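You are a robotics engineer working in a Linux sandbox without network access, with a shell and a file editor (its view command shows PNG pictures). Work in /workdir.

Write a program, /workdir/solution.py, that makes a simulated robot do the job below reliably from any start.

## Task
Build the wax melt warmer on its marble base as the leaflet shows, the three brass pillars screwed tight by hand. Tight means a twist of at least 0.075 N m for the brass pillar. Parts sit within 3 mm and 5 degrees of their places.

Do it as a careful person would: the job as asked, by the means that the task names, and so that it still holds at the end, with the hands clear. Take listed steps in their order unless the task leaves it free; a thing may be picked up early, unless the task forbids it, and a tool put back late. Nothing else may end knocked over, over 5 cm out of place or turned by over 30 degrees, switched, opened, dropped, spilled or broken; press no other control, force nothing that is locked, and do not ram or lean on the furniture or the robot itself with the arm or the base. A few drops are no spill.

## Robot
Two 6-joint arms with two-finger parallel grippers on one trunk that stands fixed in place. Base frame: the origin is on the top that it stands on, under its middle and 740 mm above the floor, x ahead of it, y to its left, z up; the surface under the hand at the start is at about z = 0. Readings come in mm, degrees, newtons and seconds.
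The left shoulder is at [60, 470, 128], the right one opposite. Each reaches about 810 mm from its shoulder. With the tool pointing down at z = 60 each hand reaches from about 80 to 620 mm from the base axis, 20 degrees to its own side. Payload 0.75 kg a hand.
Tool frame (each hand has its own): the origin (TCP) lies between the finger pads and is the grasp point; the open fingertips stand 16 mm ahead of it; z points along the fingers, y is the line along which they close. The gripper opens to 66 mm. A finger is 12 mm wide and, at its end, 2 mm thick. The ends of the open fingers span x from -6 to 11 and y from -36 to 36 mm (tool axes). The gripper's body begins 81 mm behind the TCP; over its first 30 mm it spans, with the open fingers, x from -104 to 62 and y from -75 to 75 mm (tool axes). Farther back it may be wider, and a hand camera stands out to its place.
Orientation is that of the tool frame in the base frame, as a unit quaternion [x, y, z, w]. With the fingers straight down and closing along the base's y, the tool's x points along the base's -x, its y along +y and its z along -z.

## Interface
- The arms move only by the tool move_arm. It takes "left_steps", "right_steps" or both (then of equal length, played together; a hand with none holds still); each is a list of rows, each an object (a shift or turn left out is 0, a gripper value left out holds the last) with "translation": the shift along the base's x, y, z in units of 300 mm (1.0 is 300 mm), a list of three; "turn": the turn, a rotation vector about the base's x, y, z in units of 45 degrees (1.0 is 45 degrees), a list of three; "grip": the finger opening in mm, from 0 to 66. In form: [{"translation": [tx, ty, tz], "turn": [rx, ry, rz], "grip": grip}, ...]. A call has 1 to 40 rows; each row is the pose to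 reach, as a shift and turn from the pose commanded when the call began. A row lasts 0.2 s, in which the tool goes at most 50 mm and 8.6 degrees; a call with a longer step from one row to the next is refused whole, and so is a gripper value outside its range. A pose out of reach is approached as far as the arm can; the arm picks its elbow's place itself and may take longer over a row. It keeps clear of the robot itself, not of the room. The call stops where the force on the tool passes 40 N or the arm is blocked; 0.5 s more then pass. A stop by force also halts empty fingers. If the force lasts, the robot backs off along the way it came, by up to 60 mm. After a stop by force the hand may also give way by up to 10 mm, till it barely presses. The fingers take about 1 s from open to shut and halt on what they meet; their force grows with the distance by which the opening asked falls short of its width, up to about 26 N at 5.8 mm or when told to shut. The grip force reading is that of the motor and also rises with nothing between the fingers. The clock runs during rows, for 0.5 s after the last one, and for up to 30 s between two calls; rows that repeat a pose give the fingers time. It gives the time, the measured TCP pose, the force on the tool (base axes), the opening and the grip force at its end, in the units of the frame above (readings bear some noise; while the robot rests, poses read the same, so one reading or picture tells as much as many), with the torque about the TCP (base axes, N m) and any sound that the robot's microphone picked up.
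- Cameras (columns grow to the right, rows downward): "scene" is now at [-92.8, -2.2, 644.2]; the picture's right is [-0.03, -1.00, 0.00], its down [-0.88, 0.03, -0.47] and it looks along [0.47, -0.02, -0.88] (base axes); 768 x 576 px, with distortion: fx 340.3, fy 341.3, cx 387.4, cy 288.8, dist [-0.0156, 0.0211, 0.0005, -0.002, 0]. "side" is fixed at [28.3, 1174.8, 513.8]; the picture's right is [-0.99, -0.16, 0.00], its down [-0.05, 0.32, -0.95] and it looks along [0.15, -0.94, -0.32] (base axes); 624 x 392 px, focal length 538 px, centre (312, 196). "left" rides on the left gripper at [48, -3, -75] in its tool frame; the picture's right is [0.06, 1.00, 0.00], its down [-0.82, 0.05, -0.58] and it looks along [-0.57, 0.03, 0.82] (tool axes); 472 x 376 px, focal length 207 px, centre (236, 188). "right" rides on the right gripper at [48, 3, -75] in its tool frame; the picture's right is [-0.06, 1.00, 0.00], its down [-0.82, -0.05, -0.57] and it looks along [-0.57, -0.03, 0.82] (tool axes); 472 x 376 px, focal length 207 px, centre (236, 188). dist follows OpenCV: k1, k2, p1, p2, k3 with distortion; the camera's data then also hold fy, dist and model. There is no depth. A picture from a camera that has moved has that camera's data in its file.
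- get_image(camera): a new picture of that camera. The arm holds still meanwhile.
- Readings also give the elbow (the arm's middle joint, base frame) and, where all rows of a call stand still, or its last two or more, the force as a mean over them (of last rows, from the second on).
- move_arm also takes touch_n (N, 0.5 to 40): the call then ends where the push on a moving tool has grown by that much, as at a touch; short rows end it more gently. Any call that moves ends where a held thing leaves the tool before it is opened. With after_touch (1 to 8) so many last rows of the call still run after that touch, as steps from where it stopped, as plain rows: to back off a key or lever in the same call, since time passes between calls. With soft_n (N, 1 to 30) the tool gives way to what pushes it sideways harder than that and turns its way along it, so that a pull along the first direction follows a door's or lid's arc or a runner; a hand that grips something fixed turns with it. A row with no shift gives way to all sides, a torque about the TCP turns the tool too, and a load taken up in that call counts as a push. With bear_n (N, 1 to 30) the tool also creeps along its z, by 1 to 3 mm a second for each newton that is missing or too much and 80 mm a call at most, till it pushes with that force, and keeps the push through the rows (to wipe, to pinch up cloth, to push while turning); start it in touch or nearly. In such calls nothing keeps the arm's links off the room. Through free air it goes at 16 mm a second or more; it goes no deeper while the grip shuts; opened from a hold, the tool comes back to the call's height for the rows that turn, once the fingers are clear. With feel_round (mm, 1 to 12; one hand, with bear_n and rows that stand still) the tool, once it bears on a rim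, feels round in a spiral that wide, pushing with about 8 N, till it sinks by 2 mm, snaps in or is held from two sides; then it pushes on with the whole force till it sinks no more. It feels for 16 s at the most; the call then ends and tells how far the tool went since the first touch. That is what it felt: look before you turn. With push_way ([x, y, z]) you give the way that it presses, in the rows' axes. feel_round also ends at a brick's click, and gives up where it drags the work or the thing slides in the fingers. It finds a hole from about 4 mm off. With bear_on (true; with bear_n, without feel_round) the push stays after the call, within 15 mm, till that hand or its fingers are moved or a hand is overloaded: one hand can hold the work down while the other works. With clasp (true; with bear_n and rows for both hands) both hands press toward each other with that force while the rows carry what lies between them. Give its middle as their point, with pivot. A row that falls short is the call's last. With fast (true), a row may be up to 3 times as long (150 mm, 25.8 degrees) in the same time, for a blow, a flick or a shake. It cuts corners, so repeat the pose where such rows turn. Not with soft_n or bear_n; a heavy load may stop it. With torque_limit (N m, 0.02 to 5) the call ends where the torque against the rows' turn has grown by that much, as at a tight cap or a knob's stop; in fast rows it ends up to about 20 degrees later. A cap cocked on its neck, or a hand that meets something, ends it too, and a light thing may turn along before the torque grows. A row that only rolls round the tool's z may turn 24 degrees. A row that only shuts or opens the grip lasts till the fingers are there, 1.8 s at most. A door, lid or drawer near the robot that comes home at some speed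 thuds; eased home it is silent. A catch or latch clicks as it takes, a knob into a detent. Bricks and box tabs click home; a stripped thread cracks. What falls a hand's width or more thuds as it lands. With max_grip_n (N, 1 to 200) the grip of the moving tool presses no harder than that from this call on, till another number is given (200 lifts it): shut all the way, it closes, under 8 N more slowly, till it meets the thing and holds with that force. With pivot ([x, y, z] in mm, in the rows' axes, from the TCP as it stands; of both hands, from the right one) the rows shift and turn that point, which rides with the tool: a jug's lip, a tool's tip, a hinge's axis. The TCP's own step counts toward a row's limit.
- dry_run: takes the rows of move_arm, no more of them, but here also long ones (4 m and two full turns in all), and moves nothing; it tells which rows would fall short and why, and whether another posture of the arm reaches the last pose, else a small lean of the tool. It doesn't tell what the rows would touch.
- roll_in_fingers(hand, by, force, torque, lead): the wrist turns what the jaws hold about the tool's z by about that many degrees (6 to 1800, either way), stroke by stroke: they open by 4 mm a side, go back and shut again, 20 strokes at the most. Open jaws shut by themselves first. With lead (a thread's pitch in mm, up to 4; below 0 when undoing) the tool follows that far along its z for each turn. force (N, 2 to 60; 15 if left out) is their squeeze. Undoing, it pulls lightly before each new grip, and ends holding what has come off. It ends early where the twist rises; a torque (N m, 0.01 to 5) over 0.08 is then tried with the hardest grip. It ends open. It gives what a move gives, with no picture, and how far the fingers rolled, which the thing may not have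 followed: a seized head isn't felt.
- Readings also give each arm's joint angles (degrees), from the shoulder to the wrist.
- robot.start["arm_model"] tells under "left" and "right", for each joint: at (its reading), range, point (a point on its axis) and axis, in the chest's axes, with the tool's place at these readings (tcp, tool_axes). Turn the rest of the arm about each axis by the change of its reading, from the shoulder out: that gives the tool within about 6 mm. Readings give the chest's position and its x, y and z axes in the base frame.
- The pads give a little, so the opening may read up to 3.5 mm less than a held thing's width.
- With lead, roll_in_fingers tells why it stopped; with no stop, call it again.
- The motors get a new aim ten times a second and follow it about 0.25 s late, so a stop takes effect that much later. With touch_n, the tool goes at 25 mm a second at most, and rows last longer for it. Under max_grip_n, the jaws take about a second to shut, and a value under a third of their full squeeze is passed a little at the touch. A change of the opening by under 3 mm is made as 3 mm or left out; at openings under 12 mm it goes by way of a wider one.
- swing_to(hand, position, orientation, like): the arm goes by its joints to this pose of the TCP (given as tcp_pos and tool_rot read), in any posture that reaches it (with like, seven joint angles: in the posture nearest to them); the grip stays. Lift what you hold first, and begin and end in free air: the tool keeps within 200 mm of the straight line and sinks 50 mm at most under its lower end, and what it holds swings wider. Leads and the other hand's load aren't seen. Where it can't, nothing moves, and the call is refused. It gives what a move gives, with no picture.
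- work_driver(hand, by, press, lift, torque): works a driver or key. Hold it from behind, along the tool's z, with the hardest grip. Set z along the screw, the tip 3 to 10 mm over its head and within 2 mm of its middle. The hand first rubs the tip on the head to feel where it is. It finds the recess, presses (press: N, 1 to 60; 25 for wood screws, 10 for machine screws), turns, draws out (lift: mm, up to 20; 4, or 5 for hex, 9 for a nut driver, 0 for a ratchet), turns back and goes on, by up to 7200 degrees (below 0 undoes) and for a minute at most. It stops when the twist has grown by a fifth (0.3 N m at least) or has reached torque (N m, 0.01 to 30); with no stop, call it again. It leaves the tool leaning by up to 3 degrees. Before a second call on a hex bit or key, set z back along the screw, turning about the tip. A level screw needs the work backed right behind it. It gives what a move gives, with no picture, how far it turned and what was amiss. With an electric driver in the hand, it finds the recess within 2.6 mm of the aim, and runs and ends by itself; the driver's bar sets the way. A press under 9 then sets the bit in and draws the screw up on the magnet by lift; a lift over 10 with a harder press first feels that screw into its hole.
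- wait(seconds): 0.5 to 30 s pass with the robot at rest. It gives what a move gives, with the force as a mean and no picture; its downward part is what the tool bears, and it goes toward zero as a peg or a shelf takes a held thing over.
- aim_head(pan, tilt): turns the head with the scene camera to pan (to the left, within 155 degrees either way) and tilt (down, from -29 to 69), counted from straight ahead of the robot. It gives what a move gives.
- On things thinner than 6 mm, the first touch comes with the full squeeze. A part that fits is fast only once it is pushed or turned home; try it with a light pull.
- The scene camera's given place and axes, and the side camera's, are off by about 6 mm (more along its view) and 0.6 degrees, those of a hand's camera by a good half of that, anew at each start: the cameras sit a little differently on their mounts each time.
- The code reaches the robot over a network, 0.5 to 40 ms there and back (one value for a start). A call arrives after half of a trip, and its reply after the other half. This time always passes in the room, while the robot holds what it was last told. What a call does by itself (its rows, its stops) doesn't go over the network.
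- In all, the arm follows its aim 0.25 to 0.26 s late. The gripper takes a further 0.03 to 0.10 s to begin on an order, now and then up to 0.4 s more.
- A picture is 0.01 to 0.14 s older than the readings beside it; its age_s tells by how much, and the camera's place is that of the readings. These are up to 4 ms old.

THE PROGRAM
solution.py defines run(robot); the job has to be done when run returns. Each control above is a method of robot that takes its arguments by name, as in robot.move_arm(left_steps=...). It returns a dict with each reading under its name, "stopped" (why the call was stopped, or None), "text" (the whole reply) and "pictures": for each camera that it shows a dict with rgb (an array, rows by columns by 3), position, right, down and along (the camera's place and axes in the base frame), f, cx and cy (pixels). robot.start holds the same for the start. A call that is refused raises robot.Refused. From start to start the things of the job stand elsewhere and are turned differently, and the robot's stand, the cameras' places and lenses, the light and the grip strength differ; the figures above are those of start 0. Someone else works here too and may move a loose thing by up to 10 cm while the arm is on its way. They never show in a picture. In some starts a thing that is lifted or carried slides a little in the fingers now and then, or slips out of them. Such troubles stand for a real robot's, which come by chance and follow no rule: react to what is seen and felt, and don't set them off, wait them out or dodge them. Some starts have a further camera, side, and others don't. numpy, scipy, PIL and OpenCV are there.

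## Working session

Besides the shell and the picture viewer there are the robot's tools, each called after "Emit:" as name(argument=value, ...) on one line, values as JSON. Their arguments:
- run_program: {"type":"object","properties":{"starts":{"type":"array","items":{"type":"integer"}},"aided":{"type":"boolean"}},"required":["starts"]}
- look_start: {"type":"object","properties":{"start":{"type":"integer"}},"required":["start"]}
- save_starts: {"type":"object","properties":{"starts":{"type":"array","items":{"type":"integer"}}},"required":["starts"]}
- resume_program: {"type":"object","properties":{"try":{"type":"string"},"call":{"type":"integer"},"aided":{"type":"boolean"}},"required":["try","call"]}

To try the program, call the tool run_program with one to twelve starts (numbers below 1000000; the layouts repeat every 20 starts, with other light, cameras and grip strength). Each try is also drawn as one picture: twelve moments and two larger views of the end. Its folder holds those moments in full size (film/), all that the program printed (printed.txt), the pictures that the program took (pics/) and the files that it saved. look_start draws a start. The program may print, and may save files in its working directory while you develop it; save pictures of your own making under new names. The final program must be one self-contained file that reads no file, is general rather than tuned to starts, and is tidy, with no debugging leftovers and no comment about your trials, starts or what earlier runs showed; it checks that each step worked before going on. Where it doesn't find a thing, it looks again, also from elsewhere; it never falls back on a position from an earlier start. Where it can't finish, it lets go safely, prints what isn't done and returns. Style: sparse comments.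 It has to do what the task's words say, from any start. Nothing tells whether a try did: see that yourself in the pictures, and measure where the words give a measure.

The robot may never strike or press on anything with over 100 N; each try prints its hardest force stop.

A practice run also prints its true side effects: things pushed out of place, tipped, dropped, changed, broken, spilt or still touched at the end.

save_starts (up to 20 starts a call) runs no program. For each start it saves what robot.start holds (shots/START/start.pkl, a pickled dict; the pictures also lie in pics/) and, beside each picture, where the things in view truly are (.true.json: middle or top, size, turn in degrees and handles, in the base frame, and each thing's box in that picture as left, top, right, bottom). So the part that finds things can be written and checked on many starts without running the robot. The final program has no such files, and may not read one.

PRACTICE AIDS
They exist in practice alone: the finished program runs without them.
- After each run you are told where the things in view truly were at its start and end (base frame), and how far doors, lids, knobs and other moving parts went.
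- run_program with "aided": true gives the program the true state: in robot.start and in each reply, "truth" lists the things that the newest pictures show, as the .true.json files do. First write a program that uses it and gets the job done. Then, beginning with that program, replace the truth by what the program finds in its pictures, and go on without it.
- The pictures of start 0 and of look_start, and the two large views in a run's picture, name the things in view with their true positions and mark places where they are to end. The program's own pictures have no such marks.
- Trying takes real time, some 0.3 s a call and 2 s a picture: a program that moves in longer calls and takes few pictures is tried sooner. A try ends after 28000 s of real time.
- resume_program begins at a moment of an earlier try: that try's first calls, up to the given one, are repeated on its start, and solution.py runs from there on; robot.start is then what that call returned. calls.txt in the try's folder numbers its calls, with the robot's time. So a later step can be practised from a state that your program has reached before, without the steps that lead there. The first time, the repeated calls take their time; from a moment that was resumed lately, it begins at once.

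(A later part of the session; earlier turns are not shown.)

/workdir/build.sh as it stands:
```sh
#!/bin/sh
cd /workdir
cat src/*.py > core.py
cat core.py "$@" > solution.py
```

Emit:
run_program(starts=[67,68,69,70,71,72,73,74,75,76,77,78])

```text
start 67: the program ran to its end; ended at 850 s after 428 calls; force stops 0; side effects: none; picture: runs/043_start67/film.png
truly, at the start (base frame, mm): marble warmer base middle [367.0, 24.0, 15.0], turned -173.0 degrees; teal tealight holder middle [269.0, 346.0, 13.0], turned -144.0 degrees; red night light middle [575.0, 354.0, 11.0], turned -142.0 degrees; amber pane middle [268.0, 230.0, 48.0], turned -98.0 degrees; amber pane middle [318.0, 224.0, 48.0], turned -98.0 degrees; amber pane middle [367.0, 217.0, 48.0], turned -98.0 degrees; black top plate middle [139.0, -5.0, 9.0], turned -4.0 degrees; white melt dish middle [236.0, -172.0, 11.0], turned 155.0 degrees; purple wax melt middle [446.0, 243.0, 10.0], turned -121.0 degrees; brass pillar middle [387.0, -116.0, 59.0], turned -108.0 degrees; brass pillar middle [435.0, -132.0, 59.0], turned -108.0 degrees; brass pillar middle [482.0, -148.0, 59.0], turned -108.0 degrees; pillar block middle [435.0, -132.0, 11.0], turned -108.0 degrees; pane stand middle [318.0, 224.0, 12.0], turned -98.0 degrees; medium mould tube middle [373.0, -380.0, 40.0], turned -90.0 degrees; wide mould tube middle [278.0, -380.0, 31.0], turned -90.0 degrees
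truly, at the end (base frame, mm): marble warmer base middle [364.0, 21.0, 15.0], turned -179.0 degrees; teal tealight holder middle [364.0, 21.0, 31.0], turned -157.0 degrees; red night light middle [364.0, 21.0, 48.0], turned -110.0 degrees; amber pane middle [398.0, 3.0, 56.0], turned -119.0 degrees; amber pane middle [363.0, 59.0, 56.0], turned 1.0 degrees; amber pane middle [331.0, 1.0, 56.0], turned -59.0 degrees; black top plate middle [365.0, 21.0, 122.0], turned 61.0 degrees; white melt dish middle [364.0, 21.0, 135.0], turned 157.0 degrees; purple wax melt middle [364.0, 21.0, 145.0], turned -151.0 degrees; brass pillar middle [412.0, 51.0, 71.0], turned -103.0 degrees; brass pillar middle [315.0, 48.0, 71.0], turned -88.0 degrees; brass pillar middle [365.0, -35.0, 71.0], turned -104.0 degrees; wide mould tube middle [278.0, -380.0, 31.0], turned -90.0 degrees; yellow mould foot middle [278.0, -470.0, 10.0], turned -90.0 degrees; medium mould tube middle [373.0, -380.0, 40.0], turned -90.0 degrees; red mould foot middle [373.0, -470.0, 10.0], turned -90.0 degrees
  TROUBLE t844 c427 f185 None 38.7 [365.8  19.2 195.5]
hol lig pil pil pil pan 0.65 0.33 pan 0.65 0.32 pan 0.65 0.34 pla dis mel [1093, 1087, 1135]

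start 68: the program ran to its end; ended at 790 s after 389 calls; force stops 0; side effects: none; picture: runs/043_start68/film.png
truly, at the start (base frame, mm): marble warmer base middle [297.0, 82.0, 15.0], turned -100.0 degrees; teal tealight holder middle [277.0, 348.0, 13.0], turned -77.0 degrees; red night light middle [421.0, 7.0, 11.0], turned 119.0 degrees; amber pane middle [207.0, 248.0, 48.0], turned -93.0 degrees; amber pane middle [257.0, 246.0, 48.0], turned -93.0 degrees; amber pane middle [307.0, 244.0, 48.0], turned -93.0 degrees; black top plate middle [349.0, -219.0, 9.0], turned -92.0 degrees; white melt dish middle [484.0, -217.0, 11.0], turned -123.0 degrees; purple wax melt middle [396.0, 256.0, 10.0], turned 9.0 degrees; brass pillar middle [235.0, -56.0, 59.0], turned -93.0 degrees; brass pillar middle [285.0, -58.0, 59.0], turned -93.0 degrees; brass pillar middle [335.0, -61.0, 59.0], turned -93.0 degrees; pillar block middle [285.0, -58.0, 11.0], turned -93.0 degrees; medium mould tube middle [323.0, -330.0, 40.0], turned -90.0 degrees; slim mould tube middle [418.0, -330.0, 50.0], turned -90.0 degrees; wide mould tube middle [228.0, -330.0, 31.0], turned -90.0 degrees
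truly, at the end (base frame, mm): marble warmer base middle [294.0, 91.0, 15.0], turned -97.0 degrees; teal tealight holder middle [294.0, 91.0, 31.0], turned -58.0 degrees; red night light middle [295.0, 91.0, 48.0], turned 114.0 degrees; amber pane middle [309.0, 55.0, 56.0], turned 23.0 degrees; amber pane middle [254.0, 96.0, 56.0], turned -97.0 degrees; amber pane middle [318.0, 122.0, 56.0], turned -37.0 degrees; black top plate middle [295.0, 91.0, 122.0], turned 23.0 degrees; white melt dish middle [295.0, 91.0, 135.0], turned -84.0 degrees; purple wax melt middle [295.0, 90.0, 145.0], turned -13.0 degrees; brass pillar middle [273.0, 143.0, 71.0], turned -91.0 degrees; brass pillar middle [350.0, 84.0, 71.0], turned -80.0 degrees; brass pillar middle [260.0, 47.0, 71.0], turned -92.0 degrees; red mould foot middle [323.0, -420.0, 10.0], turned -90.0 degrees; yellow mould foot middle [228.0, -420.0, 10.0], turned -90.0 degrees; medium mould tube middle [323.0, -330.0, 40.0], turned -90.0 degrees; wide mould tube middle [228.0, -330.0, 31.0], turned -90.0 degrees
  TROUBLE t785 c388 f178 None 38.8 [299.9  87.8 196.6]
hol lig pil pil pil pan 0.64 0.30 pan 0.64 0.34 pan 0.62 0.34 pla dis mel [1107, 1138, 1136]

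start 69: the program ran to its end; ended at 822 s after 415 calls; force stops 0; side effects: none; picture: runs/043_start69/film.png
truly, at the start (base frame, mm): marble warmer base middle [364.0, 34.0, 15.0], turned -71.0 degrees; teal tealight holder middle [193.0, 91.0, 13.0], turned 98.0 degrees; red night light middle [185.0, 251.0, 11.0], turned 49.0 degrees; amber pane middle [291.0, 201.0, 48.0], turned -86.0 degrees; amber pane middle [340.0, 205.0, 48.0], turned -86.0 degrees; amber pane middle [390.0, 208.0, 48.0], turned -86.0 degrees; black top plate middle [145.0, -211.0, 9.0], turned 82.0 degrees; white melt dish middle [528.0, -279.0, 11.0], turned 140.0 degrees; purple wax melt middle [483.0, 301.0, 10.0], turned -152.0 degrees; brass pillar middle [293.0, -98.0, 59.0], turned -95.0 degrees; brass pillar middle [342.0, -102.0, 59.0], turned -95.0 degrees; brass pillar middle [392.0, -106.0, 59.0], turned -95.0 degrees; pillar block middle [342.0, -102.0, 11.0], turned -95.0 degrees; pane stand middle [340.0, 205.0, 12.0], turned -86.0 degrees; medium mould tube middle [373.0, -380.0, 40.0], turned -90.0 degrees; wide mould tube middle [278.0, -380.0, 31.0], turned -90.0 degrees
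truly, at the end (base frame, mm): marble warmer base middle [365.0, 43.0, 15.0], turned -73.0 degrees; teal tealight holder middle [365.0, 42.0, 31.0], turned 113.0 degrees; red night light middle [365.0, 43.0, 48.0], turned 51.0 degrees; amber pane middle [394.0, 16.0, 56.0], turned -133.0 degrees; amber pane middle [374.0, 81.0, 56.0], turned -13.0 degrees; amber pane middle [328.0, 31.0, 56.0], turned -73.0 degrees; black top plate middle [365.0, 43.0, 122.0], turned 47.0 degrees; white melt dish middle [365.0, 43.0, 135.0], turned -135.0 degrees; purple wax melt middle [365.0, 43.0, 145.0], turned 165.0 degrees; brass pillar middle [419.0, 59.0, 71.0], turned -103.0 degrees; brass pillar middle [324.0, 81.0, 71.0], turned -73.0 degrees; brass pillar middle [352.0, -12.0, 71.0], turned -88.0 degrees; wide mould tube middle [278.0, -380.0, 31.0], turned -90.0 degrees; yellow mould foot middle [278.0, -470.0, 10.0], turned -90.0 degrees; medium mould tube middle [373.0, -380.0, 40.0], turned -90.0 degrees; red mould foot middle [373.0, -470.0, 10.0], turned -90.0 degrees
  TROUBLE t816 c414 f183 None 38.9 [370.9  43.5 193.9]
hol lig pil pil pil pan 0.65 0.31 pan 0.59 0.32 pan 0.65 0.33 pla dis mel [1094, 1102, 1097]

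start 70: the program ran to its end; ended at 793 s after 400 calls; force stops 0; side effects: none; picture: runs/043_start70/film.png
truly, at the start (base frame, mm): marble warmer base middle [302.0, 63.0, 15.0], turned -87.0 degrees; teal tealight holder middle [237.0, 382.0, 13.0], turned 20.0 degrees; red night light middle [419.0, 144.0, 11.0], turned 150.0 degrees; amber pane middle [237.0, 220.0, 48.0], turned -56.0 degrees; amber pane middle [279.0, 248.0, 48.0], turned -56.0 degrees; amber pane middle [320.0, 277.0, 48.0], turned -56.0 degrees; black top plate middle [310.0, -186.0, 9.0], turned 99.0 degrees; white melt dish middle [473.0, -164.0, 11.0], turned 6.0 degrees; purple wax melt middle [413.0, 214.0, 10.0], turned -85.0 degrees; brass pillar middle [276.0, -65.0, 59.0], turned -89.0 degrees; brass pillar middle [326.0, -64.0, 59.0], turned -89.0 degrees; brass pillar middle [376.0, -63.0, 59.0], turned -89.0 degrees; pillar block middle [326.0, -64.0, 11.0], turned -89.0 degrees; pane stand middle [279.0, 248.0, 12.0], turned -56.0 degrees; medium mould tube middle [323.0, -330.0, 40.0], turned -90.0 degrees; slim mould tube middle [418.0, -330.0, 50.0], turned -90.0 degrees
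truly, at the end (base frame, mm): marble warmer base middle [303.0, 67.0, 15.0], turned -86.0 degrees; teal tealight holder middle [303.0, 66.0, 31.0], turned -6.0 degrees; red night light middle [303.0, 66.0, 48.0], turned 138.0 degrees; amber pane middle [326.0, 33.0, 56.0], turned -146.0 degrees; amber pane middle [319.0, 100.0, 56.0], turned -26.0 degrees; amber pane middle [265.0, 64.0, 56.0], turned -86.0 degrees; black top plate middle [303.0, 67.0, 122.0], turned 154.0 degrees; white melt dish middle [303.0, 68.0, 135.0], turned 45.0 degrees; purple wax melt middle [304.0, 67.0, 145.0], turned -112.0 degrees; brass pillar middle [359.0, 70.0, 71.0], turned -97.0 degrees; brass pillar middle [271.0, 113.0, 71.0], turned -85.0 degrees; brass pillar middle [278.0, 16.0, 71.0], turned -67.0 degrees; red mould foot middle [323.0, -420.0, 10.0], turned -90.0 degrees; yellow mould foot middle [228.0, -420.0, 10.0], turned -90.0 degrees; medium mould tube middle [323.0, -330.0, 40.0], turned -90.0 degrees; wide mould tube middle [228.0, -330.0, 31.0], turned -90.0 degrees
  SLID t580 c309 f122 amber pane [ 1.4  0.  -2.7  0.  -0.5  0. ]
  TROUBLE t713 c362 f153 the melt dish is not where it was 63.5 [ 475.1 -164.2   64.4]
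  FOUND melt dish [ 410.6 -213.9    0. ] None
  TROUBLE t787 c399 f183 None 38.4 [309.6  67.4 197. ]
hol lig pil pil pil pan 0.62 0.28 pan 0.66 0.33 pan 0.67 0.33 pla dis mel [1112, 1117, 1107]

start 71: the program ran to its end; ended at 1023 s after 464 calls; force stops 0; side effects: none; picture: runs/043_start71/film.png
truly, at the start (base frame, mm): marble warmer base middle [405.0, 27.0, 15.0], turned -79.0 degrees; teal tealight holder middle [582.0, 390.0, 13.0], turned -112.0 degrees; red night light middle [119.0, 302.0, 11.0], turned -25.0 degrees; amber pane middle [259.0, 212.0, 48.0], turned -98.0 degrees; amber pane middle [309.0, 206.0, 48.0], turned -98.0 degrees; amber pane middle [358.0, 199.0, 48.0], turned -98.0 degrees; black top plate middle [206.0, -134.0, 9.0], turned -112.0 degrees; white melt dish middle [446.0, -256.0, 11.0], turned 169.0 degrees; purple wax melt middle [486.0, 247.0, 10.0], turned 17.0 degrees; brass pillar middle [366.0, -141.0, 59.0], turned -90.0 degrees; brass pillar middle [416.0, -141.0, 59.0], turned -90.0 degrees; brass pillar middle [466.0, -141.0, 59.0], turned -90.0 degrees; pillar block middle [416.0, -141.0, 11.0], turned -90.0 degrees; pane stand middle [309.0, 206.0, 12.0], turned -98.0 degrees; medium mould tube middle [373.0, -380.0, 40.0], turned -90.0 degrees; wide mould tube middle [278.0, -380.0, 31.0], turned -90.0 degrees
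truly, at the end (base frame, mm): marble warmer base middle [408.0, 29.0, 15.0], turned -79.0 degrees; teal tealight holder middle [408.0, 30.0, 31.0], turned -149.0 degrees; red night light middle [409.0, 30.0, 48.0], turned -2.0 degrees; amber pane middle [434.0, 0.0, 56.0], turned -139.0 degrees; amber pane middle [421.0, 66.0, 56.0], turned -19.0 degrees; amber pane middle [369.0, 22.0, 56.0], turned -79.0 degrees; black top plate middle [408.0, 29.0, 122.0], turned -79.0 degrees; white melt dish middle [409.0, 29.0, 135.0], turned -165.0 degrees; purple wax melt middle [409.0, 28.0, 145.0], turned -3.0 degrees; brass pillar middle [463.0, 40.0, 71.0], turned -78.0 degrees; brass pillar middle [371.0, 72.0, 71.0], turned -79.0 degrees; brass pillar middle [390.0, -24.0, 71.0], turned -79.0 degrees; wide mould tube middle [278.0, -380.0, 31.0], turned -90.0 degrees; yellow mould foot middle [278.0, -470.0, 10.0], turned -90.0 degrees; medium mould tube middle [373.0, -380.0, 40.0], turned -90.0 degrees; red mould foot middle [373.0, -470.0, 10.0], turned -90.0 degrees
  SLID t125 c41 f29 teal holder [ 1.2  0.3  2.8 -0.  -0.   0. ]
  TROUBLE t730 c339 f131 the amber pane needs another grasp 65.7 [423.2  30.  132.5]
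  TROUBLE t1017 c463 f200 None 38.7 [414.5  23.  197.3]
hol lig pil pil pil pan 0.65 0.34 pan 0.65 0.35 pan 0.61 0.33 pan 0.64 0.34 pla dis mel [1232, 1111, 1125]

start 72: the program ran to its end; ended at 862 s after 439 calls; force stops 0; side effects: none; picture: runs/043_start72/film.png
truly, at the start (base frame, mm): marble warmer base middle [379.0, 67.0, 15.0], turned -83.0 degrees; teal tealight holder middle [147.0, 64.0, 13.0], turned 41.0 degrees; red night light middle [416.0, 330.0, 11.0], turned -72.0 degrees; amber pane middle [268.0, 230.0, 48.0], turned -94.0 degrees; amber pane middle [318.0, 227.0, 48.0], turned -94.0 degrees; amber pane middle [368.0, 224.0, 48.0], turned -94.0 degrees; black top plate middle [242.0, -212.0, 9.0], turned 176.0 degrees; white melt dish middle [445.0, -171.0, 11.0], turned 11.0 degrees; purple wax melt middle [484.0, 430.0, 10.0], turned 105.0 degrees; brass pillar middle [377.0, -89.0, 59.0], turned -79.0 degrees; brass pillar middle [426.0, -79.0, 59.0], turned -79.0 degrees; brass pillar middle [475.0, -69.0, 59.0], turned -79.0 degrees; pane stand middle [318.0, 227.0, 12.0], turned -94.0 degrees; pillar block middle [426.0, -79.0, 11.0], turned -79.0 degrees; medium mould tube middle [373.0, -330.0, 40.0], turned -90.0 degrees; wide mould tube middle [278.0, -330.0, 31.0], turned -90.0 degrees
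truly, at the end (base frame, mm): marble warmer base middle [372.0, 84.0, 15.0], turned -89.0 degrees; teal tealight holder middle [372.0, 84.0, 31.0], turned 116.0 degrees; amber pane middle [393.0, 50.0, 56.0], turned 32.0 degrees; amber pane middle [333.0, 82.0, 56.0], turned -88.0 degrees; amber pane middle [391.0, 118.0, 56.0], turned -28.0 degrees; black top plate middle [372.0, 84.0, 122.0], turned -89.0 degrees; white melt dish middle [373.0, 84.0, 135.0], turned 47.0 degrees; purple wax melt middle [374.0, 83.0, 145.0], turned 58.0 degrees; brass pillar middle [428.0, 85.0, 71.0], turned -74.0 degrees; brass pillar middle [343.0, 131.0, 71.0], turned -72.0 degrees; brass pillar middle [345.0, 34.0, 71.0], turned -59.0 degrees; yellow mould foot middle [278.0, -420.0, 10.0], turned -90.0 degrees; red mould foot middle [373.0, -420.0, 10.0], turned -90.0 degrees; wide mould tube middle [278.0, -330.0, 31.0], turned -90.0 degrees; medium mould tube middle [373.0, -330.0, 40.0], turned -90.0 degrees; blue mould foot middle [468.0, -420.0, 10.0], turned -90.0 degrees
  TROUBLE t300 c144 f73 stopped in row 7 (right hand): the held thing left the tool; the commanded pose is now the measured one 0.0 [420.  -89.3 159.2]
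  FOUND brass pillar [424.5 -82.2   5.3] pillar block
  SLID t341 c164 f89 brass pillar [-4.1 -0.8  1.5  0.5 -3.6 -0.2]
  SLID t348 c169 f92 brass pillar [ 3.6  0.1 -3.2  0.   3.9 -0. ]
  SLID t581 c309 f128 amber pane [ 2.1  0.   2.2 -0.  -0.  -0. ]
  SLID t844 c429 f202 wax melt [ 0.1  0.1 -3.4 -0.   0.1 -0. ]
  TROUBLE t857 c438 f213 None 39.2 [377.4  77.1 195.5]
hol lig pil pil pil pan 0.63 0.32 pan 0.63 0.34 pan 0.60 0.32 pla dis dis dis dis dis mel [1086, 1088, 1090]

start 73: the program ran to its end; ended at 764 s after 398 calls; force stops 0; side effects: none; picture: runs/043_start73/film.png
truly, at the start (base frame, mm): marble warmer base middle [318.0, -36.0, 15.0], turned 175.0 degrees; teal tealight holder middle [410.0, 225.0, 13.0], turned 19.0 degrees; red night light middle [198.0, 166.0, 11.0], turned -6.0 degrees; amber pane middle [274.0, 114.0, 48.0], turned -92.0 degrees; amber pane middle [324.0, 112.0, 48.0], turned -92.0 degrees; amber pane middle [374.0, 110.0, 48.0], turned -92.0 degrees; black top plate middle [140.0, -228.0, 9.0], turned -141.0 degrees; white melt dish middle [397.0, -288.0, 11.0], turned 26.0 degrees; purple wax melt middle [436.0, 290.0, 10.0], turned 106.0 degrees; brass pillar middle [327.0, -194.0, 59.0], turned -79.0 degrees; brass pillar middle [376.0, -185.0, 59.0], turned -79.0 degrees; brass pillar middle [425.0, -175.0, 59.0], turned -79.0 degrees; pane stand middle [324.0, 112.0, 12.0], turned -92.0 degrees; slim mould tube middle [418.0, -430.0, 50.0], turned -90.0 degrees; warmer leaflet middle [599.0, -6.0, 133.0], turned -90.0 degrees; medium mould tube middle [323.0, -430.0, 40.0], turned -90.0 degrees
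truly, at the end (base frame, mm): marble warmer base middle [315.0, -44.0, 15.0], turned 172.0 degrees; teal tealight holder middle [316.0, -44.0, 31.0], turned -3.0 degrees; red night light middle [316.0, -45.0, 48.0], turned -14.0 degrees; amber pane middle [346.0, -67.0, 56.0], turned -128.0 degrees; amber pane middle [279.0, -58.0, 56.0], turned -68.0 degrees; amber pane middle [322.0, -3.0, 56.0], turned -8.0 degrees; black top plate middle [315.0, -44.0, 122.0], turned 172.0 degrees; white melt dish middle [316.0, -44.0, 135.0], turned 49.0 degrees; purple wax melt middle [315.0, -44.0, 145.0], turned 69.0 degrees; brass pillar middle [367.0, -23.0, 71.0], turned -83.0 degrees; brass pillar middle [308.0, -99.0, 71.0], turned -67.0 degrees; brass pillar middle [271.0, -9.0, 71.0], turned -52.0 degrees; medium mould tube middle [323.0, -430.0, 40.0], turned -90.0 degrees; wide mould tube middle [228.0, -430.0, 31.0], turned -90.0 degrees; slim mould tube middle [418.0, -430.0, 50.0], turned -90.0 degrees; red mould foot middle [323.0, -520.0, 10.0], turned -90.0 degrees
  TROUBLE t758 c397 f182 None 38.9 [315.7 -43.2 197.5]
hol lig pil pil pil pan 0.67 0.29 pan 0.66 0.31 pan 0.58 0.26 pla dis mel [1135, 1094, 1120]

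start 74: the program ran to its end; ended at 875 s after 438 calls; force stops 0; side effects: none; picture: runs/043_start74/film.png
truly, at the start (base frame, mm): marble warmer base middle [318.0, -20.0, 15.0], turned -90.0 degrees; teal tealight holder middle [187.0, 15.0, 13.0], turned 93.0 degrees; red night light middle [119.0, 196.0, 11.0], turned -10.0 degrees; amber pane middle [284.0, 151.0, 48.0], turned -108.0 degrees; amber pane middle [331.0, 136.0, 48.0], turned -108.0 degrees; amber pane middle [379.0, 120.0, 48.0], turned -108.0 degrees; black top plate middle [274.0, -282.0, 9.0], turned -172.0 degrees; white melt dish middle [437.0, -1.0, 11.0], turned 6.0 degrees; purple wax melt middle [319.0, 360.0, 10.0], turned 11.0 degrees; brass pillar middle [171.0, -161.0, 59.0], turned -86.0 degrees; brass pillar middle [221.0, -157.0, 59.0], turned -86.0 degrees; brass pillar middle [271.0, -154.0, 59.0], turned -86.0 degrees; pane stand middle [331.0, 136.0, 12.0], turned -108.0 degrees; warmer leaflet middle [595.0, -8.0, 133.0], turned -89.0 degrees; pillar block middle [221.0, -157.0, 11.0], turned -86.0 degrees; medium mould tube middle [323.0, -430.0, 40.0], turned -90.0 degrees
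truly, at the end (base frame, mm): marble warmer base middle [302.0, -34.0, 15.0], turned -93.0 degrees; teal tealight holder middle [302.0, -34.0, 31.0], turned 72.0 degrees; red night light middle [302.0, -33.0, 48.0], turned 48.0 degrees; amber pane middle [320.0, -68.0, 56.0], turned -153.0 degrees; amber pane middle [323.0, -2.0, 56.0], turned -33.0 degrees; amber pane middle [261.0, -32.0, 56.0], turned -93.0 degrees; black top plate middle [302.0, -34.0, 122.0], turned -93.0 degrees; white melt dish middle [302.0, -35.0, 135.0], turned 48.0 degrees; purple wax melt middle [302.0, -34.0, 145.0], turned -22.0 degrees; brass pillar middle [276.0, 16.0, 71.0], turned -62.0 degrees; brass pillar middle [271.0, -81.0, 71.0], turned -92.0 degrees; brass pillar middle [358.0, -37.0, 71.0], turned -63.0 degrees; medium mould tube middle [323.0, -430.0, 40.0], turned -90.0 degrees; wide mould tube middle [228.0, -430.0, 31.0], turned -90.0 degrees; slim mould tube middle [418.0, -430.0, 50.0], turned -90.0 degrees; red mould foot middle [323.0, -520.0, 10.0], turned -90.0 degrees
  SLID t118 c40 f28 teal holder [-2.3 -0.1  6.6 -0.   0.  -0. ]
  SLID t210 c89 f59 brass pillar [ 4.5 -0.4 -1.1  0.4  3.9 -0.1]
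  TROUBLE t568 c310 f119 the amber pane needs another grasp 66.0 [315.2 -35.4 130.2]
  TROUBLE t869 c437 f190 None 38.7 [305.8 -39.4 194.7]
hol lig pil pil pil pil pan 0.68 0.34 pan 0.67 0.31 pan 0.64 0.33 pan 0.68 0.33 pla dis mel [1096, 1092, 1084]

start 75: the program ran to its end; ended at 793 s after 421 calls; force stops 0; side effects: none; picture: runs/043_start75/film.png
truly, at the start (base frame, mm): marble warmer base middle [361.0, -73.0, 15.0], turned -83.0 degrees; teal tealight holder middle [426.0, 228.0, 13.0], turned -151.0 degrees; red night light middle [485.0, -81.0, 11.0], turned 5.0 degrees; amber pane middle [246.0, 135.0, 48.0], turned -111.0 degrees; amber pane middle [293.0, 117.0, 48.0], turned -111.0 degrees; amber pane middle [340.0, 99.0, 48.0], turned -111.0 degrees; black top plate middle [157.0, -317.0, 9.0], turned -56.0 degrees; white melt dish middle [319.0, -343.0, 11.0], turned 88.0 degrees; purple wax melt middle [504.0, 280.0, 10.0], turned 171.0 degrees; brass pillar middle [384.0, -214.0, 59.0], turned -90.0 degrees; brass pillar middle [434.0, -214.0, 59.0], turned -90.0 degrees; brass pillar middle [484.0, -214.0, 59.0], turned -90.0 degrees; pane stand middle [293.0, 117.0, 12.0], turned -111.0 degrees; pillar block middle [434.0, -214.0, 11.0], turned -90.0 degrees; medium mould tube middle [373.0, -480.0, 40.0], turned -90.0 degrees; wide mould tube middle [278.0, -480.0, 31.0], turned -90.0 degrees
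truly, at the end (base frame, mm): marble warmer base middle [356.0, -79.0, 15.0], turned -86.0 degrees; teal tealight holder middle [357.0, -78.0, 31.0], turned 170.0 degrees; red night light middle [357.0, -78.0, 48.0], turned 9.0 degrees; amber pane middle [318.0, -82.0, 56.0], turned -86.0 degrees; amber pane middle [378.0, -111.0, 56.0], turned -146.0 degrees; amber pane middle [373.0, -43.0, 56.0], turned -25.0 degrees; black top plate middle [357.0, -79.0, 122.0], turned -86.0 degrees; white melt dish middle [358.0, -80.0, 135.0], turned 107.0 degrees; purple wax melt middle [357.0, -78.0, 145.0], turned 144.0 degrees; brass pillar middle [332.0, -129.0, 71.0], turned -86.0 degrees; brass pillar middle [325.0, -33.0, 71.0], turned -57.0 degrees; brass pillar middle [412.0, -75.0, 71.0], turned -71.0 degrees; wide mould tube middle [278.0, -480.0, 31.0], turned -90.0 degrees; medium mould tube middle [373.0, -480.0, 40.0], turned -90.0 degrees; yellow mould foot middle [278.0, -570.0, 10.0], turned -90.0 degrees; slim mould tube middle [468.0, -480.0, 50.0], turned -90.0 degrees
  TROUBLE t652 c349 f144 the top plate has moved 66.0 [ 160.  -313.2   59.2]
  TROUBLE t786 c420 f199 None 38.9 [355.2 -73.9 197.6]
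hol lig pil pil pil pil pan 0.63 0.30 pan 0.65 0.36 pan 0.63 0.39 pla dis mel mel [1100, 1094, 1109]

start 76: the program ran to its end; ended at 800 s after 401 calls; force stops 0; side effects: none; picture: runs/043_start76/film.png
truly, at the start (base frame, mm): marble warmer base middle [382.0, 97.0, 15.0], turned 1.0 degrees; teal tealight holder middle [190.0, 392.0, 13.0], turned -64.0 degrees; red night light middle [512.0, 457.0, 11.0], turned -161.0 degrees; amber pane middle [368.0, 270.0, 48.0], turned -89.0 degrees; amber pane middle [418.0, 271.0, 48.0], turned -89.0 degrees; amber pane middle [468.0, 271.0, 48.0], turned -89.0 degrees; black top plate middle [200.0, -184.0, 9.0], turned -7.0 degrees; white melt dish middle [434.0, -125.0, 11.0], turned -73.0 degrees; purple wax melt middle [458.0, 372.0, 10.0], turned 146.0 degrees; brass pillar middle [236.0, -62.0, 59.0], turned -86.0 degrees; brass pillar middle [286.0, -59.0, 59.0], turned -86.0 degrees; brass pillar middle [335.0, -55.0, 59.0], turned -86.0 degrees; pane stand middle [418.0, 271.0, 12.0], turned -89.0 degrees; pillar block middle [286.0, -59.0, 11.0], turned -86.0 degrees; medium mould tube middle [373.0, -330.0, 40.0], turned -90.0 degrees; wide mould tube middle [278.0, -330.0, 31.0], turned -90.0 degrees
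truly, at the end (base frame, mm): marble warmer base middle [380.0, 112.0, 15.0], turned 4.0 degrees; teal tealight holder middle [381.0, 112.0, 31.0], turned -77.0 degrees; red night light middle [381.0, 111.0, 48.0], turned 157.0 degrees; amber pane middle [345.0, 128.0, 56.0], turned -116.0 degrees; amber pane middle [383.0, 73.0, 56.0], turned 4.0 degrees; amber pane middle [412.0, 132.0, 56.0], turned -56.0 degrees; black top plate middle [380.0, 111.0, 122.0], turned 4.0 degrees; white melt dish middle [381.0, 111.0, 135.0], turned -37.0 degrees; purple wax melt middle [380.0, 110.0, 145.0], turned 104.0 degrees; brass pillar middle [431.0, 87.0, 71.0], turned -87.0 degrees; brass pillar middle [334.0, 80.0, 71.0], turned -101.0 degrees; brass pillar middle [377.0, 167.0, 71.0], turned -87.0 degrees; yellow mould foot middle [278.0, -420.0, 10.0], turned -90.0 degrees; red mould foot middle [373.0, -420.0, 10.0], turned -90.0 degrees; wide mould tube middle [278.0, -330.0, 31.0], turned -90.0 degrees; medium mould tube middle [373.0, -330.0, 40.0], turned -90.0 degrees
  TROUBLE t795 c400 f184 None 38.8 [388.3 102.2 196.3]
hol lig pil pil pil pan 0.62 0.40 pan 0.66 0.31 pan 0.63 0.28 pla pla dis mel [1104, 1092, 1131]

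start 77: the program ran to its end; ended at 854 s after 433 calls; force stops 0; side effects: none; picture: runs/043_start77/film.png
truly, at the start (base frame, mm): marble warmer base middle [303.0, 45.0, 15.0], turned -83.0 degrees; teal tealight holder middle [467.0, 370.0, 13.0], turned 2.0 degrees; red night light middle [303.0, 358.0, 11.0], turned -118.0 degrees; amber pane middle [243.0, 197.0, 48.0], turned -62.0 degrees; amber pane middle [287.0, 220.0, 48.0], turned -62.0 degrees; amber pane middle [332.0, 244.0, 48.0], turned -62.0 degrees; black top plate middle [259.0, -245.0, 9.0], turned -75.0 degrees; white melt dish middle [400.0, -176.0, 11.0], turned 108.0 degrees; purple wax melt middle [413.0, 162.0, 10.0], turned -101.0 degrees; brass pillar middle [235.0, -93.0, 59.0], turned -83.0 degrees; brass pillar middle [285.0, -87.0, 59.0], turned -83.0 degrees; brass pillar middle [335.0, -80.0, 59.0], turned -83.0 degrees; pillar block middle [285.0, -87.0, 11.0], turned -83.0 degrees; slim mould tube middle [418.0, -380.0, 50.0], turned -90.0 degrees; medium mould tube middle [323.0, -380.0, 40.0], turned -90.0 degrees; pane stand middle [287.0, 220.0, 12.0], turned -62.0 degrees
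truly, at the end (base frame, mm): marble warmer base middle [298.0, 49.0, 15.0], turned -86.0 degrees; teal tealight holder middle [298.0, 49.0, 31.0], turned -38.0 degrees; red night light middle [298.0, 49.0, 48.0], turned -158.0 degrees; amber pane middle [319.0, 16.0, 56.0], turned -146.0 degrees; amber pane middle [316.0, 83.0, 56.0], turned -26.0 degrees; amber pane middle [261.0, 46.0, 56.0], turned -86.0 degrees; black top plate middle [298.0, 49.0, 122.0], turned -86.0 degrees; white melt dish middle [298.0, 49.0, 135.0], turned 129.0 degrees; purple wax melt middle [299.0, 49.0, 145.0], turned -127.0 degrees; brass pillar middle [354.0, 53.0, 71.0], turned -82.0 degrees; brass pillar middle [267.0, 95.0, 71.0], turned -79.0 degrees; brass pillar middle [273.0, -1.0, 71.0], turned -65.0 degrees; medium mould tube middle [323.0, -380.0, 40.0], turned -90.0 degrees; red mould foot middle [323.0, -470.0, 10.0], turned -90.0 degrees; yellow mould foot middle [228.0, -470.0, 10.0], turned -90.0 degrees; wide mould tube middle [228.0, -380.0, 31.0], turned -90.0 degrees
  TROUBLE t100 c33 f25 the teal holder has moved 66.0 [483.  373.7  69.6]
  SLID t633 c332 f131 amber pane [ 2.1  0.  -2.3  0.  -0.5 -0. ]
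  TROUBLE t848 c432 f193 None 38.8 [306.2  51.3 193.7]
hol lig pil pil pil pil pan 0.62 0.31 pan 0.64 0.33 pan 0.66 0.33 pla dis mel [1111, 1127, 1126]

start 78: the program ran to its end; ended at 991 s after 476 calls; force stops 0; side effects: none; picture: runs/043_start78/film.png
truly, at the start (base frame, mm): marble warmer base middle [416.0, 25.0, 15.0], turned -102.0 degrees; teal tealight holder middle [342.0, 354.0, 13.0], turned -73.0 degrees; red night light middle [258.0, -27.0, 11.0], turned 57.0 degrees; amber pane middle [278.0, 228.0, 48.0], turned -112.0 degrees; amber pane middle [324.0, 209.0, 48.0], turned -112.0 degrees; amber pane middle [370.0, 190.0, 48.0], turned -112.0 degrees; black top plate middle [265.0, -228.0, 9.0], turned -59.0 degrees; white melt dish middle [615.0, -260.0, 11.0], turned -28.0 degrees; purple wax melt middle [493.0, 316.0, 10.0], turned -108.0 degrees; brass pillar middle [318.0, -98.0, 59.0], turned -90.0 degrees; brass pillar middle [368.0, -98.0, 59.0], turned -90.0 degrees; brass pillar middle [418.0, -98.0, 59.0], turned -90.0 degrees; pane stand middle [324.0, 209.0, 12.0], turned -112.0 degrees; pillar block middle [368.0, -98.0, 11.0], turned -90.0 degrees; medium mould tube middle [373.0, -380.0, 40.0], turned -90.0 degrees; slim mould tube middle [468.0, -380.0, 50.0], turned -90.0 degrees
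truly, at the end (base frame, mm): marble warmer base middle [428.0, 48.0, 15.0], turned -112.0 degrees; teal tealight holder middle [429.0, 48.0, 31.0], turned -121.0 degrees; red night light middle [429.0, 48.0, 48.0], turned 71.0 degrees; amber pane middle [434.0, 9.0, 56.0], turned 8.0 degrees; amber pane middle [459.0, 72.0, 56.0], turned -52.0 degrees; amber pane middle [392.0, 62.0, 56.0], turned -112.0 degrees; black top plate middle [429.0, 48.0, 122.0], turned 8.0 degrees; white melt dish middle [429.0, 49.0, 135.0], turned 10.0 degrees; purple wax melt middle [429.0, 50.0, 145.0], turned -145.0 degrees; brass pillar middle [480.0, 27.0, 71.0], turned -82.0 degrees; brass pillar middle [420.0, 103.0, 71.0], turned -82.0 degrees; brass pillar middle [384.0, 13.0, 71.0], turned -81.0 degrees; wide mould tube middle [278.0, -380.0, 31.0], turned -90.0 degrees; yellow mould foot middle [278.0, -470.0, 10.0], turned -90.0 degrees; medium mould tube middle [373.0, -380.0, 40.0], turned -90.0 degrees; red mould foot middle [373.0, -470.0, 10.0], turned -90.0 degrees
  SLID t141 c56 f41 teal holder [ 0.1 -0.1  3.5  0.   0.  -0. ]
  TROUBLE t857 c411 f162 the top plate has moved 65.8 [ 265.4 -233.8   56.6]
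  TROUBLE t985 c475 f208 None 38.7 [431.9  47.9 194.5]
hol hol hol lig pil pil pil pan 0.65 0.33 pan 0.65 0.32 pan 0.57 0.42 pla dis mel [1338, 1116, 1113]
```

```bash
cd /workdir && flt() { grep -v "^left\|^right\|^chest\|^head\|^time\|^stops" | cut -c1-170; }; awk '/CK 10/{p=1} /CK 11/{p=0} p' runs/043_start72/log.txt | flt; awk '/CK 1 /{p=1} /CK 2/{p=0} p' runs/043_start78/log.txt | flt; cat > xt.py <<'E'

def run(robot):
    r = robot.get_image(camera='right')
    for t in r['truth']:
        if 'pane' in t['name'] or 'base' in t['name']: print(t)
E
./build.sh xt.py
```

```text
CK 10 375
      fit166 track sight melt dish 0.98 125 [-0.1  0.6 -0.3 -0.1 -0.3  0. ]
      fit167 track sight melt dish 0.98 125 [ 0.8  0.9 -0.3 -0.1 -0.3  0. ]
      fit168 track sight melt dish 0.98 125 [-0.8  1.4 -0.3 -0.1 -0.3  0. ]
      fit169 track sight melt dish 0.98 112 [-0.  -0.2 -0.3 -0.2 -0.4  0. ]
 pick t768 c387 f170 r melt dish tilt 30 open 58.2 [-0.1 -0.2  1.2  0.4 -0.1 -0.2]
      fit170 in_hand refit melt dish 0.71 77 [-1.   1.1 -0.4  0.  -0.1  0. ]
      fit171 in_hand refit melt dish 0.64 72 [-1.3 -0.1 -5.7 -0.  -0.1  0. ]
      fit172 in_hand refit melt dish 0.66 69 [ 2.5 -0.   4.8  0.1 -0.1 -0. ]
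      fit173 track sight marble base 0.84 147 [ 0.3 -1.3  0.1 -0.4 -0.3 -0.1]
      fit174 in_hand refit melt dish 0.70 76 [ 0.1  0.2 -0.2 -0.  -0.1  0. ]
      fit175 in_hand refit melt dish 0.65 72 [-1.5  0.4 -4.2  0.1 -0.1 -0.1]
      fit176 in_hand refit melt dish 0.13 14 [ 0.9  0.4  0.9 -0.1  0.   0. ]
      fit177 track sight marble base 0.81 137 [ 1.4 -0.2 -0.4 -0.4 -0.2 -0.1]
   down (0, 0) -3 [ 0.2  1.4  4.   0.4 -0.4  0. ] [3.9, 6.9, 2.6]
   down (0, 0) -7 [ 1.4  1.7  4.   0.6 -1.   0.1] [-2.2, -3.1, 12.8]
      fit178 in_hand refit melt dish 0.71 77 [ 0.  -0.  -0.1  0.  -0.  -0. ]
      fit179 in_hand refit melt dish 0.78 88 [-1.  -0.8 -3.8 -0.  -0.3  0. ]
      fit180 in_hand refit melt dish 0.38 39 [ 3.5 -0.6  3.5 -0.1 -0.1  0. ]
      fit181 track sight marble base 0.82 133 [ 0.4  0.1 -0.7 -0.3 -0.2 -0.2]
   down (0, 0) -3 [ 0.1  0.6  4.6  0.1 -0.3  0.1] [-2.1, -3.0, 10.0]
   down (0, 0) -7 [ 1.4  0.7  4.5  0.6 -0.6  0.1] [-2.5, -3.7, 13.2]
      fit182 in_hand refit melt dish 0.83 92 [-0.1 -0.3 -0.  -0.1 -0.3  0. ]
      fit183 in_hand refit melt dish 0.82 90 [-1.9 -0.3 -3.7 -0.1 -0.2  0. ]
      fit184 in_hand refit melt dish 0.57 59 [ 2.1 -0.3  6.3  0.  -0.  -0. ]
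      fit185 track sight marble base 0.83 135 [ 0.4  0.5 -0.6 -0.3 -0.3  0. ]
   down (0, 0) -3 [ 0.1  0.1  5.3  0.2 -0.5 -0.1] [3.9, 7.3, 2.5]
      fit186 in_hand refit melt dish 0.85 94 [-0.3  0.   0.3 -0.  -0.3  0. ]
      fit187 in_hand refit melt dish 0.84 93 [-2.1  0.  -3.3 -0.  -0.2  0. ]
      fit188 in_hand refit melt dish 0.66 68 [ 2.  -0.2  6.9  0.1 -0.  -0. ]
      fit189 track sight marble base 0.82 136 [-0.3  0.  -0.4 -0.3 -0.3 -0. ]
   down (0, 1.5) -3 [-0.2  1.8  5.6  0.2 -0.3 -0.1] [3.7, 7.6, 1.9]
      fit190 in_hand refit melt dish 0.85 93 [-0.1 -0.1  0.1 -0.  -0.2  0. ]
      fit191 in_hand refit melt dish 0.85 94 [-1.9 -0.1 -3.5 -0.  -0.2  0. ]
      fit192 in_hand refit melt dish 0.60 62 [ 2.2 -0.2  6.7  0.   0.  -0. ]
      fit193 track sight marble base 0.85 137 [-0.4 -0.2 -0.5 -0.3 -0.2 -0.2]
   down (0, -1.5) -3 [ 0.4 -0.3  0.5 -0.2 -0.3  0.1] [-0.3, 1.8, 11.6]
 place t814 c416 f194 melt dish
      fit194 seated sight marble base 0.87 139 [ 1.1  0.8 -0.3 -0.1 -0.5  0.6]
      fit195 seated sight melt dish 1.00 112 [ 0.8 -0.2 -0.1  0.   0.   0. ]
 seated True melt dish 1.00 [ 0.8 -0.2 -0.1  0.   0.   0. ]
CK 1 30
      fit22 track sight teal holder 1.00 80 [ 1.1  0.5  1.   0.   0.  -0. ]
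      fit23 track sight teal holder 1.00 80 [-0.8  1.2  1.   0.   0.  -0. ]
      fit24 track sight teal holder 1.00 80 [-0.3 -1.   1.   0.1  0.  -0. ]
      fit25 track sight teal holder 1.00 78 [-0.   0.2  1.1  0.  -0.  -0. ]
 pick t114 c39 f26 l teal holder tilt 8 open 45.0 [-0.  -0.1 -0.   0.2  0.   0. ]
      fit26 in_hand refit teal holder 0.85 82 [ 0.1  0.2 -0.2  0.  -0.  -0. ]
      fit27 in_hand refit teal holder 0.60 55 [-2.   0.3  2.1  0.1  0.1 -0. ]
      fit28 in_hand refit teal holder 0.63 57 [-2.9  0.4 -2.5  0.   0.1  0. ]
      fit29 track sight marble base 0.90 334 [-0.4 -0.5 -1.2 -0.2 -0.2  0.1]
      fit30 in_hand refit teal holder 0.87 84 [ 0.1 -0.  -0.2 -0.  -0.  -0. ]
      fit31 in_hand refit teal holder 0.64 58 [-2.   0.4  2.2  0.1  0.1  0. ]
      fit32 in_hand refit teal holder 0.64 58 [-2.9  0.4 -2.4  0.   0.1  0. ]
      fit33 track sight marble base 0.93 401 [-0.2 -0.1 -1.  -0.1 -0.3 -0.2]
   down (0, 0) -3 [ 0.6  0.4  4.2 -0.1 -0.1  0.4] [-1.2, 0.3, 12.8]
   down (0, 0) -7 [ 0.1  0.2  3.4 -0.1 -0.1  0.3] [-4.5, 5.8, 16.1]
      fit34 in_hand refit teal holder 0.91 89 [ 0.7  0.  -0.9 -0.1 -0.   0. ]
      fit35 in_hand refit teal holder 0.68 63 [-1.3  0.5  1.1  0.1  0.1  0. ]
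      fit36 in_hand refit teal holder 0.70 64 [-2.2  0.6 -3.6  0.   0.1  0. ]
      fit37 track sight marble base 0.93 390 [-0.1  0.1 -1.3 -0.  -0.2  0.1]
   down (0, 0) -3 [-0.3  0.1  3.9  0.1  0.   0.2] [-3.6, 2.4, 14.3]
   down (0, 0) -7 [-0.5  0.   3.7  0.  -0.2  0.2] [-4.0, 3.7, 19.0]
      fit38 in_hand refit teal holder 0.77 74 [ 0.2 -0.1  3.2  0.   0.1  0. ]
      fit39 in_hand refit teal holder 0.78 75 [-0.4 -0.  -0.6  0.   0.1 -0. ]
      fit40 in_hand refit teal holder 0.81 78 [-1.2  0.  -5.4  0.   0.  -0. ]
  SLID t141 c56 f41 teal holder [ 0.1 -0.1  3.5  0.   0.  -0. ]
      fit41 track sight marble base 0.89 392 [ 0.2  0.1 -0.8 -0.2 -0.6 -0. ]
   down (0, 0) -3 [ 0.4 -0.5 -0.2 -0.1 -0.1 -0.1] [3.0, -0.6, 13.3]
 place t145 c58 f42 teal holder
      fit42 seated sight marble base 0.88 384 [ 0.2 -0.8 -1.1  0.1 -0.1  0.1]
      fit43 seated sight teal holder 0.69 53 [-0.4  0.5 -0.6  0.6 -0.   0. ]
 seated True teal holder 0.69 [-0.4  0.5 -0.6  0.6 -0.   0. ]
```

Emit:
resume_program(try="041_start5", call=556, aided=true)

```text
start 5: the program ran to its end; ended at 1362 s after 1 calls; force stops 2, the hardest at 57 N; side effects: none; picture: runs/044_start5/film.png
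truly, at the start (base frame, mm): marble warmer base middle [280.0, 33.0, 15.0], turned -88.0 degrees; teal tealight holder middle [244.0, 417.0, 13.0], turned 80.0 degrees; red night light middle [506.0, 315.0, 11.0], turned -78.0 degrees; amber pane middle [230.0, 172.0, 48.0], turned -79.0 degrees; amber pane middle [279.0, 181.0, 48.0], turned -79.0 degrees; amber pane middle [328.0, 191.0, 48.0], turned -79.0 degrees; black top plate middle [306.0, -227.0, 9.0], turned 107.0 degrees; white melt dish middle [444.0, -222.0, 11.0], turned 105.0 degrees; purple wax melt middle [415.0, 212.0, 10.0], turned -27.0 degrees; brass pillar middle [341.0, -93.0, 59.0], turned -88.0 degrees; brass pillar middle [391.0, -92.0, 59.0], turned -88.0 degrees; brass pillar middle [441.0, -90.0, 59.0], turned -88.0 degrees; pillar block middle [391.0, -92.0, 11.0], turned -88.0 degrees; pane stand middle [279.0, 181.0, 12.0], turned -79.0 degrees; warmer leaflet middle [597.0, 3.0, 133.0], turned -91.0 degrees; medium mould tube middle [323.0, -380.0, 40.0], turned -90.0 degrees
truly, at the end (base frame, mm): marble warmer base middle [274.0, 24.0, 15.0], turned -94.0 degrees; teal tealight holder middle [275.0, 23.0, 31.0], turned -136.0 degrees; red night light middle [275.0, 23.0, 48.0], turned 94.0 degrees; amber pane middle [291.0, -9.0, 56.0], turned -154.0 degrees; amber pane middle [278.0, 183.0, 48.0], turned -78.0 degrees; amber pane middle [326.0, 195.0, 48.0], turned -78.0 degrees; black top plate middle [306.0, -227.0, 9.0], turned 107.0 degrees; white melt dish middle [444.0, -222.0, 11.0], turned 105.0 degrees; purple wax melt middle [415.0, 212.0, 10.0], turned -27.0 degrees; brass pillar middle [250.0, 74.0, 71.0], turned -68.0 degrees; brass pillar middle [330.0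, 20.0, 71.0], turned -73.0 degrees; brass pillar middle [243.0, -23.0, 71.0], turned -59.0 degrees; pillar block middle [391.0, -91.0, 11.0], turned -88.0 degrees; pane stand middle [276.0, 183.0, 12.0], turned -78.0 degrees; warmer leaflet middle [597.0, 3.0, 133.0], turned -91.0 degrees; green tape gun middle [212.0, 757.0, 29.0], turned 6.0 degrees
{'name': 'marble warmer base', 'centre': [274.0, 24.0, 15.0], 'size': [140.0, 140.0, 30.0], 'yaw': -94.0, 'tilt': 0, 'foot_top_z': [0.0, 30.0]}
{'name': 'amber pane', 'centre': [291.0, -9.0, 56.0], 'size': [68.0, 3.0, 76.0], 'yaw': -154.0, 'tilt': 4, 'foot_top_z': [18.0, 94.0]}
{'name': 'amber pane', 'centre': [278.0, 183.0, 48.0], 'size': [68.0, 3.0, 76.0], 'yaw': -78.0, 'tilt': 3, 'foot_top_z': [10.0, 86.0]}
{'name': 'amber pane', 'centre': [326.0, 195.0, 48.0], 'size': [68.0, 3.0, 76.0], 'yaw': -78.0, 'tilt': 3, 'foot_top_z': [10.0, 86.0]}
{'name': 'pane stand', 'centre': [276.0, 183.0, 12.0], 'size': [90.0, 150.0, 24.0], 'yaw': -78.0, 'tilt': 0, 'foot_top_z': [0.0, 24.0]}
```

```bash
cd /workdir && ./build.sh dbg.py; for f in runs/0{1,2}*/log.txt runs/030*/log.txt runs/037*/log.txt runs/043*/log.txt; do grep -H -B14 "TROUBLE.*\(left the tool\|left the fingers\)" $f 2>/dev/null | grep " pick \|TROUBLE.*left the\|SOUND" | cut -c1-190; grep -H -A40 "TROUBLE.*\(left the tool\|left the fingers\)" $f | grep FOUND | head -1; done 2>/dev/null | sed 's/runs.//; s/.log.txt//; s/; the commanded pose is now the measured one//'
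```

```text
028_start36- pick t113 c39 f12 l teal holder tilt 0 open 45.2 [ 0.8  0.1 -0.5 -0.2  0.2 -0.1]
028_start36:  TROUBLE t117 c40 f12 stopped in row 15 (left hand): the held thing left the tool 0.0 [282.5 307.  138.3]
028_start36-  FOUND teal holder [310.7 439.9   0. ] None
030_start43:  TROUBLE t107 c38 f26 stopped in row 8 (left hand): the held thing left the tool 0.0 [381.  439.6  47.3]
030_start43:  TROUBLE t664 c353 f160 stopped in row 8 (right hand): the held thing left the tool 0.0 [ 152.8 -232.2   46.6]
030_start43- pick t736 c388 f180 r melt dish tilt 22 open 58.8 [ 0.3 -0.1 -0.4  0.2  0.1  0.1]
030_start43-  SOUND t739 c389 f180 {'heard': 'thud'}
030_start43:  TROUBLE t739 c389 f180 stopped in row 9 (right hand): the held thing left the tool 0.0 [ 336.9 -252.8  177.8]
030_start43-  FOUND teal holder [381.7 439.1   0. ] None
030_start45- pick t138 c53 f38 l night light tilt 0 open 37.0 [-0.8 -0.  -1.7  0.1 -0.1 -0.1]
030_start45:  TROUBLE t144 c54 f38 stopped in row 26 (left hand): the held thing left the tool 16.2 [291.2  34.9  88.7]
030_start45-  FOUND night light [340.2  98.6   0. ] None
037_start58- pick t897 c429 f185 r melt dish tilt 22 open 57.4 [ 1.  -0.2  1.1  0.2  0.3 -0.4]
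037_start58:  TROUBLE t899 c430 f185 stopped in row 6 (right hand): the held thing left the tool 0.0 [ 609.7 -265.4  138.2]
037_start58-  FOUND melt dish [ 610.7 -276.3    0. ] None
037_start62:  TROUBLE t712 c368 f176 stopped in row 7 (right hand): the held thing left the tool 0.0 [ 409.5 -283.3   47.8]
037_start62-  FOUND melt dish [ 407.1 -284.5    0. ] None
043_start72- pick t298 c143 f73 r brass pillar tilt 30 open 13.0 [-0.6 -0.5 -0.8  0.2  0.1 -0.3]
043_start72:  TROUBLE t300 c144 f73 stopped in row 7 (right hand): the held thing left the tool 0.0 [420.  -89.3 159.2]
043_start72-  FOUND brass pillar [424.5 -82.2   5.3] pillar block
```

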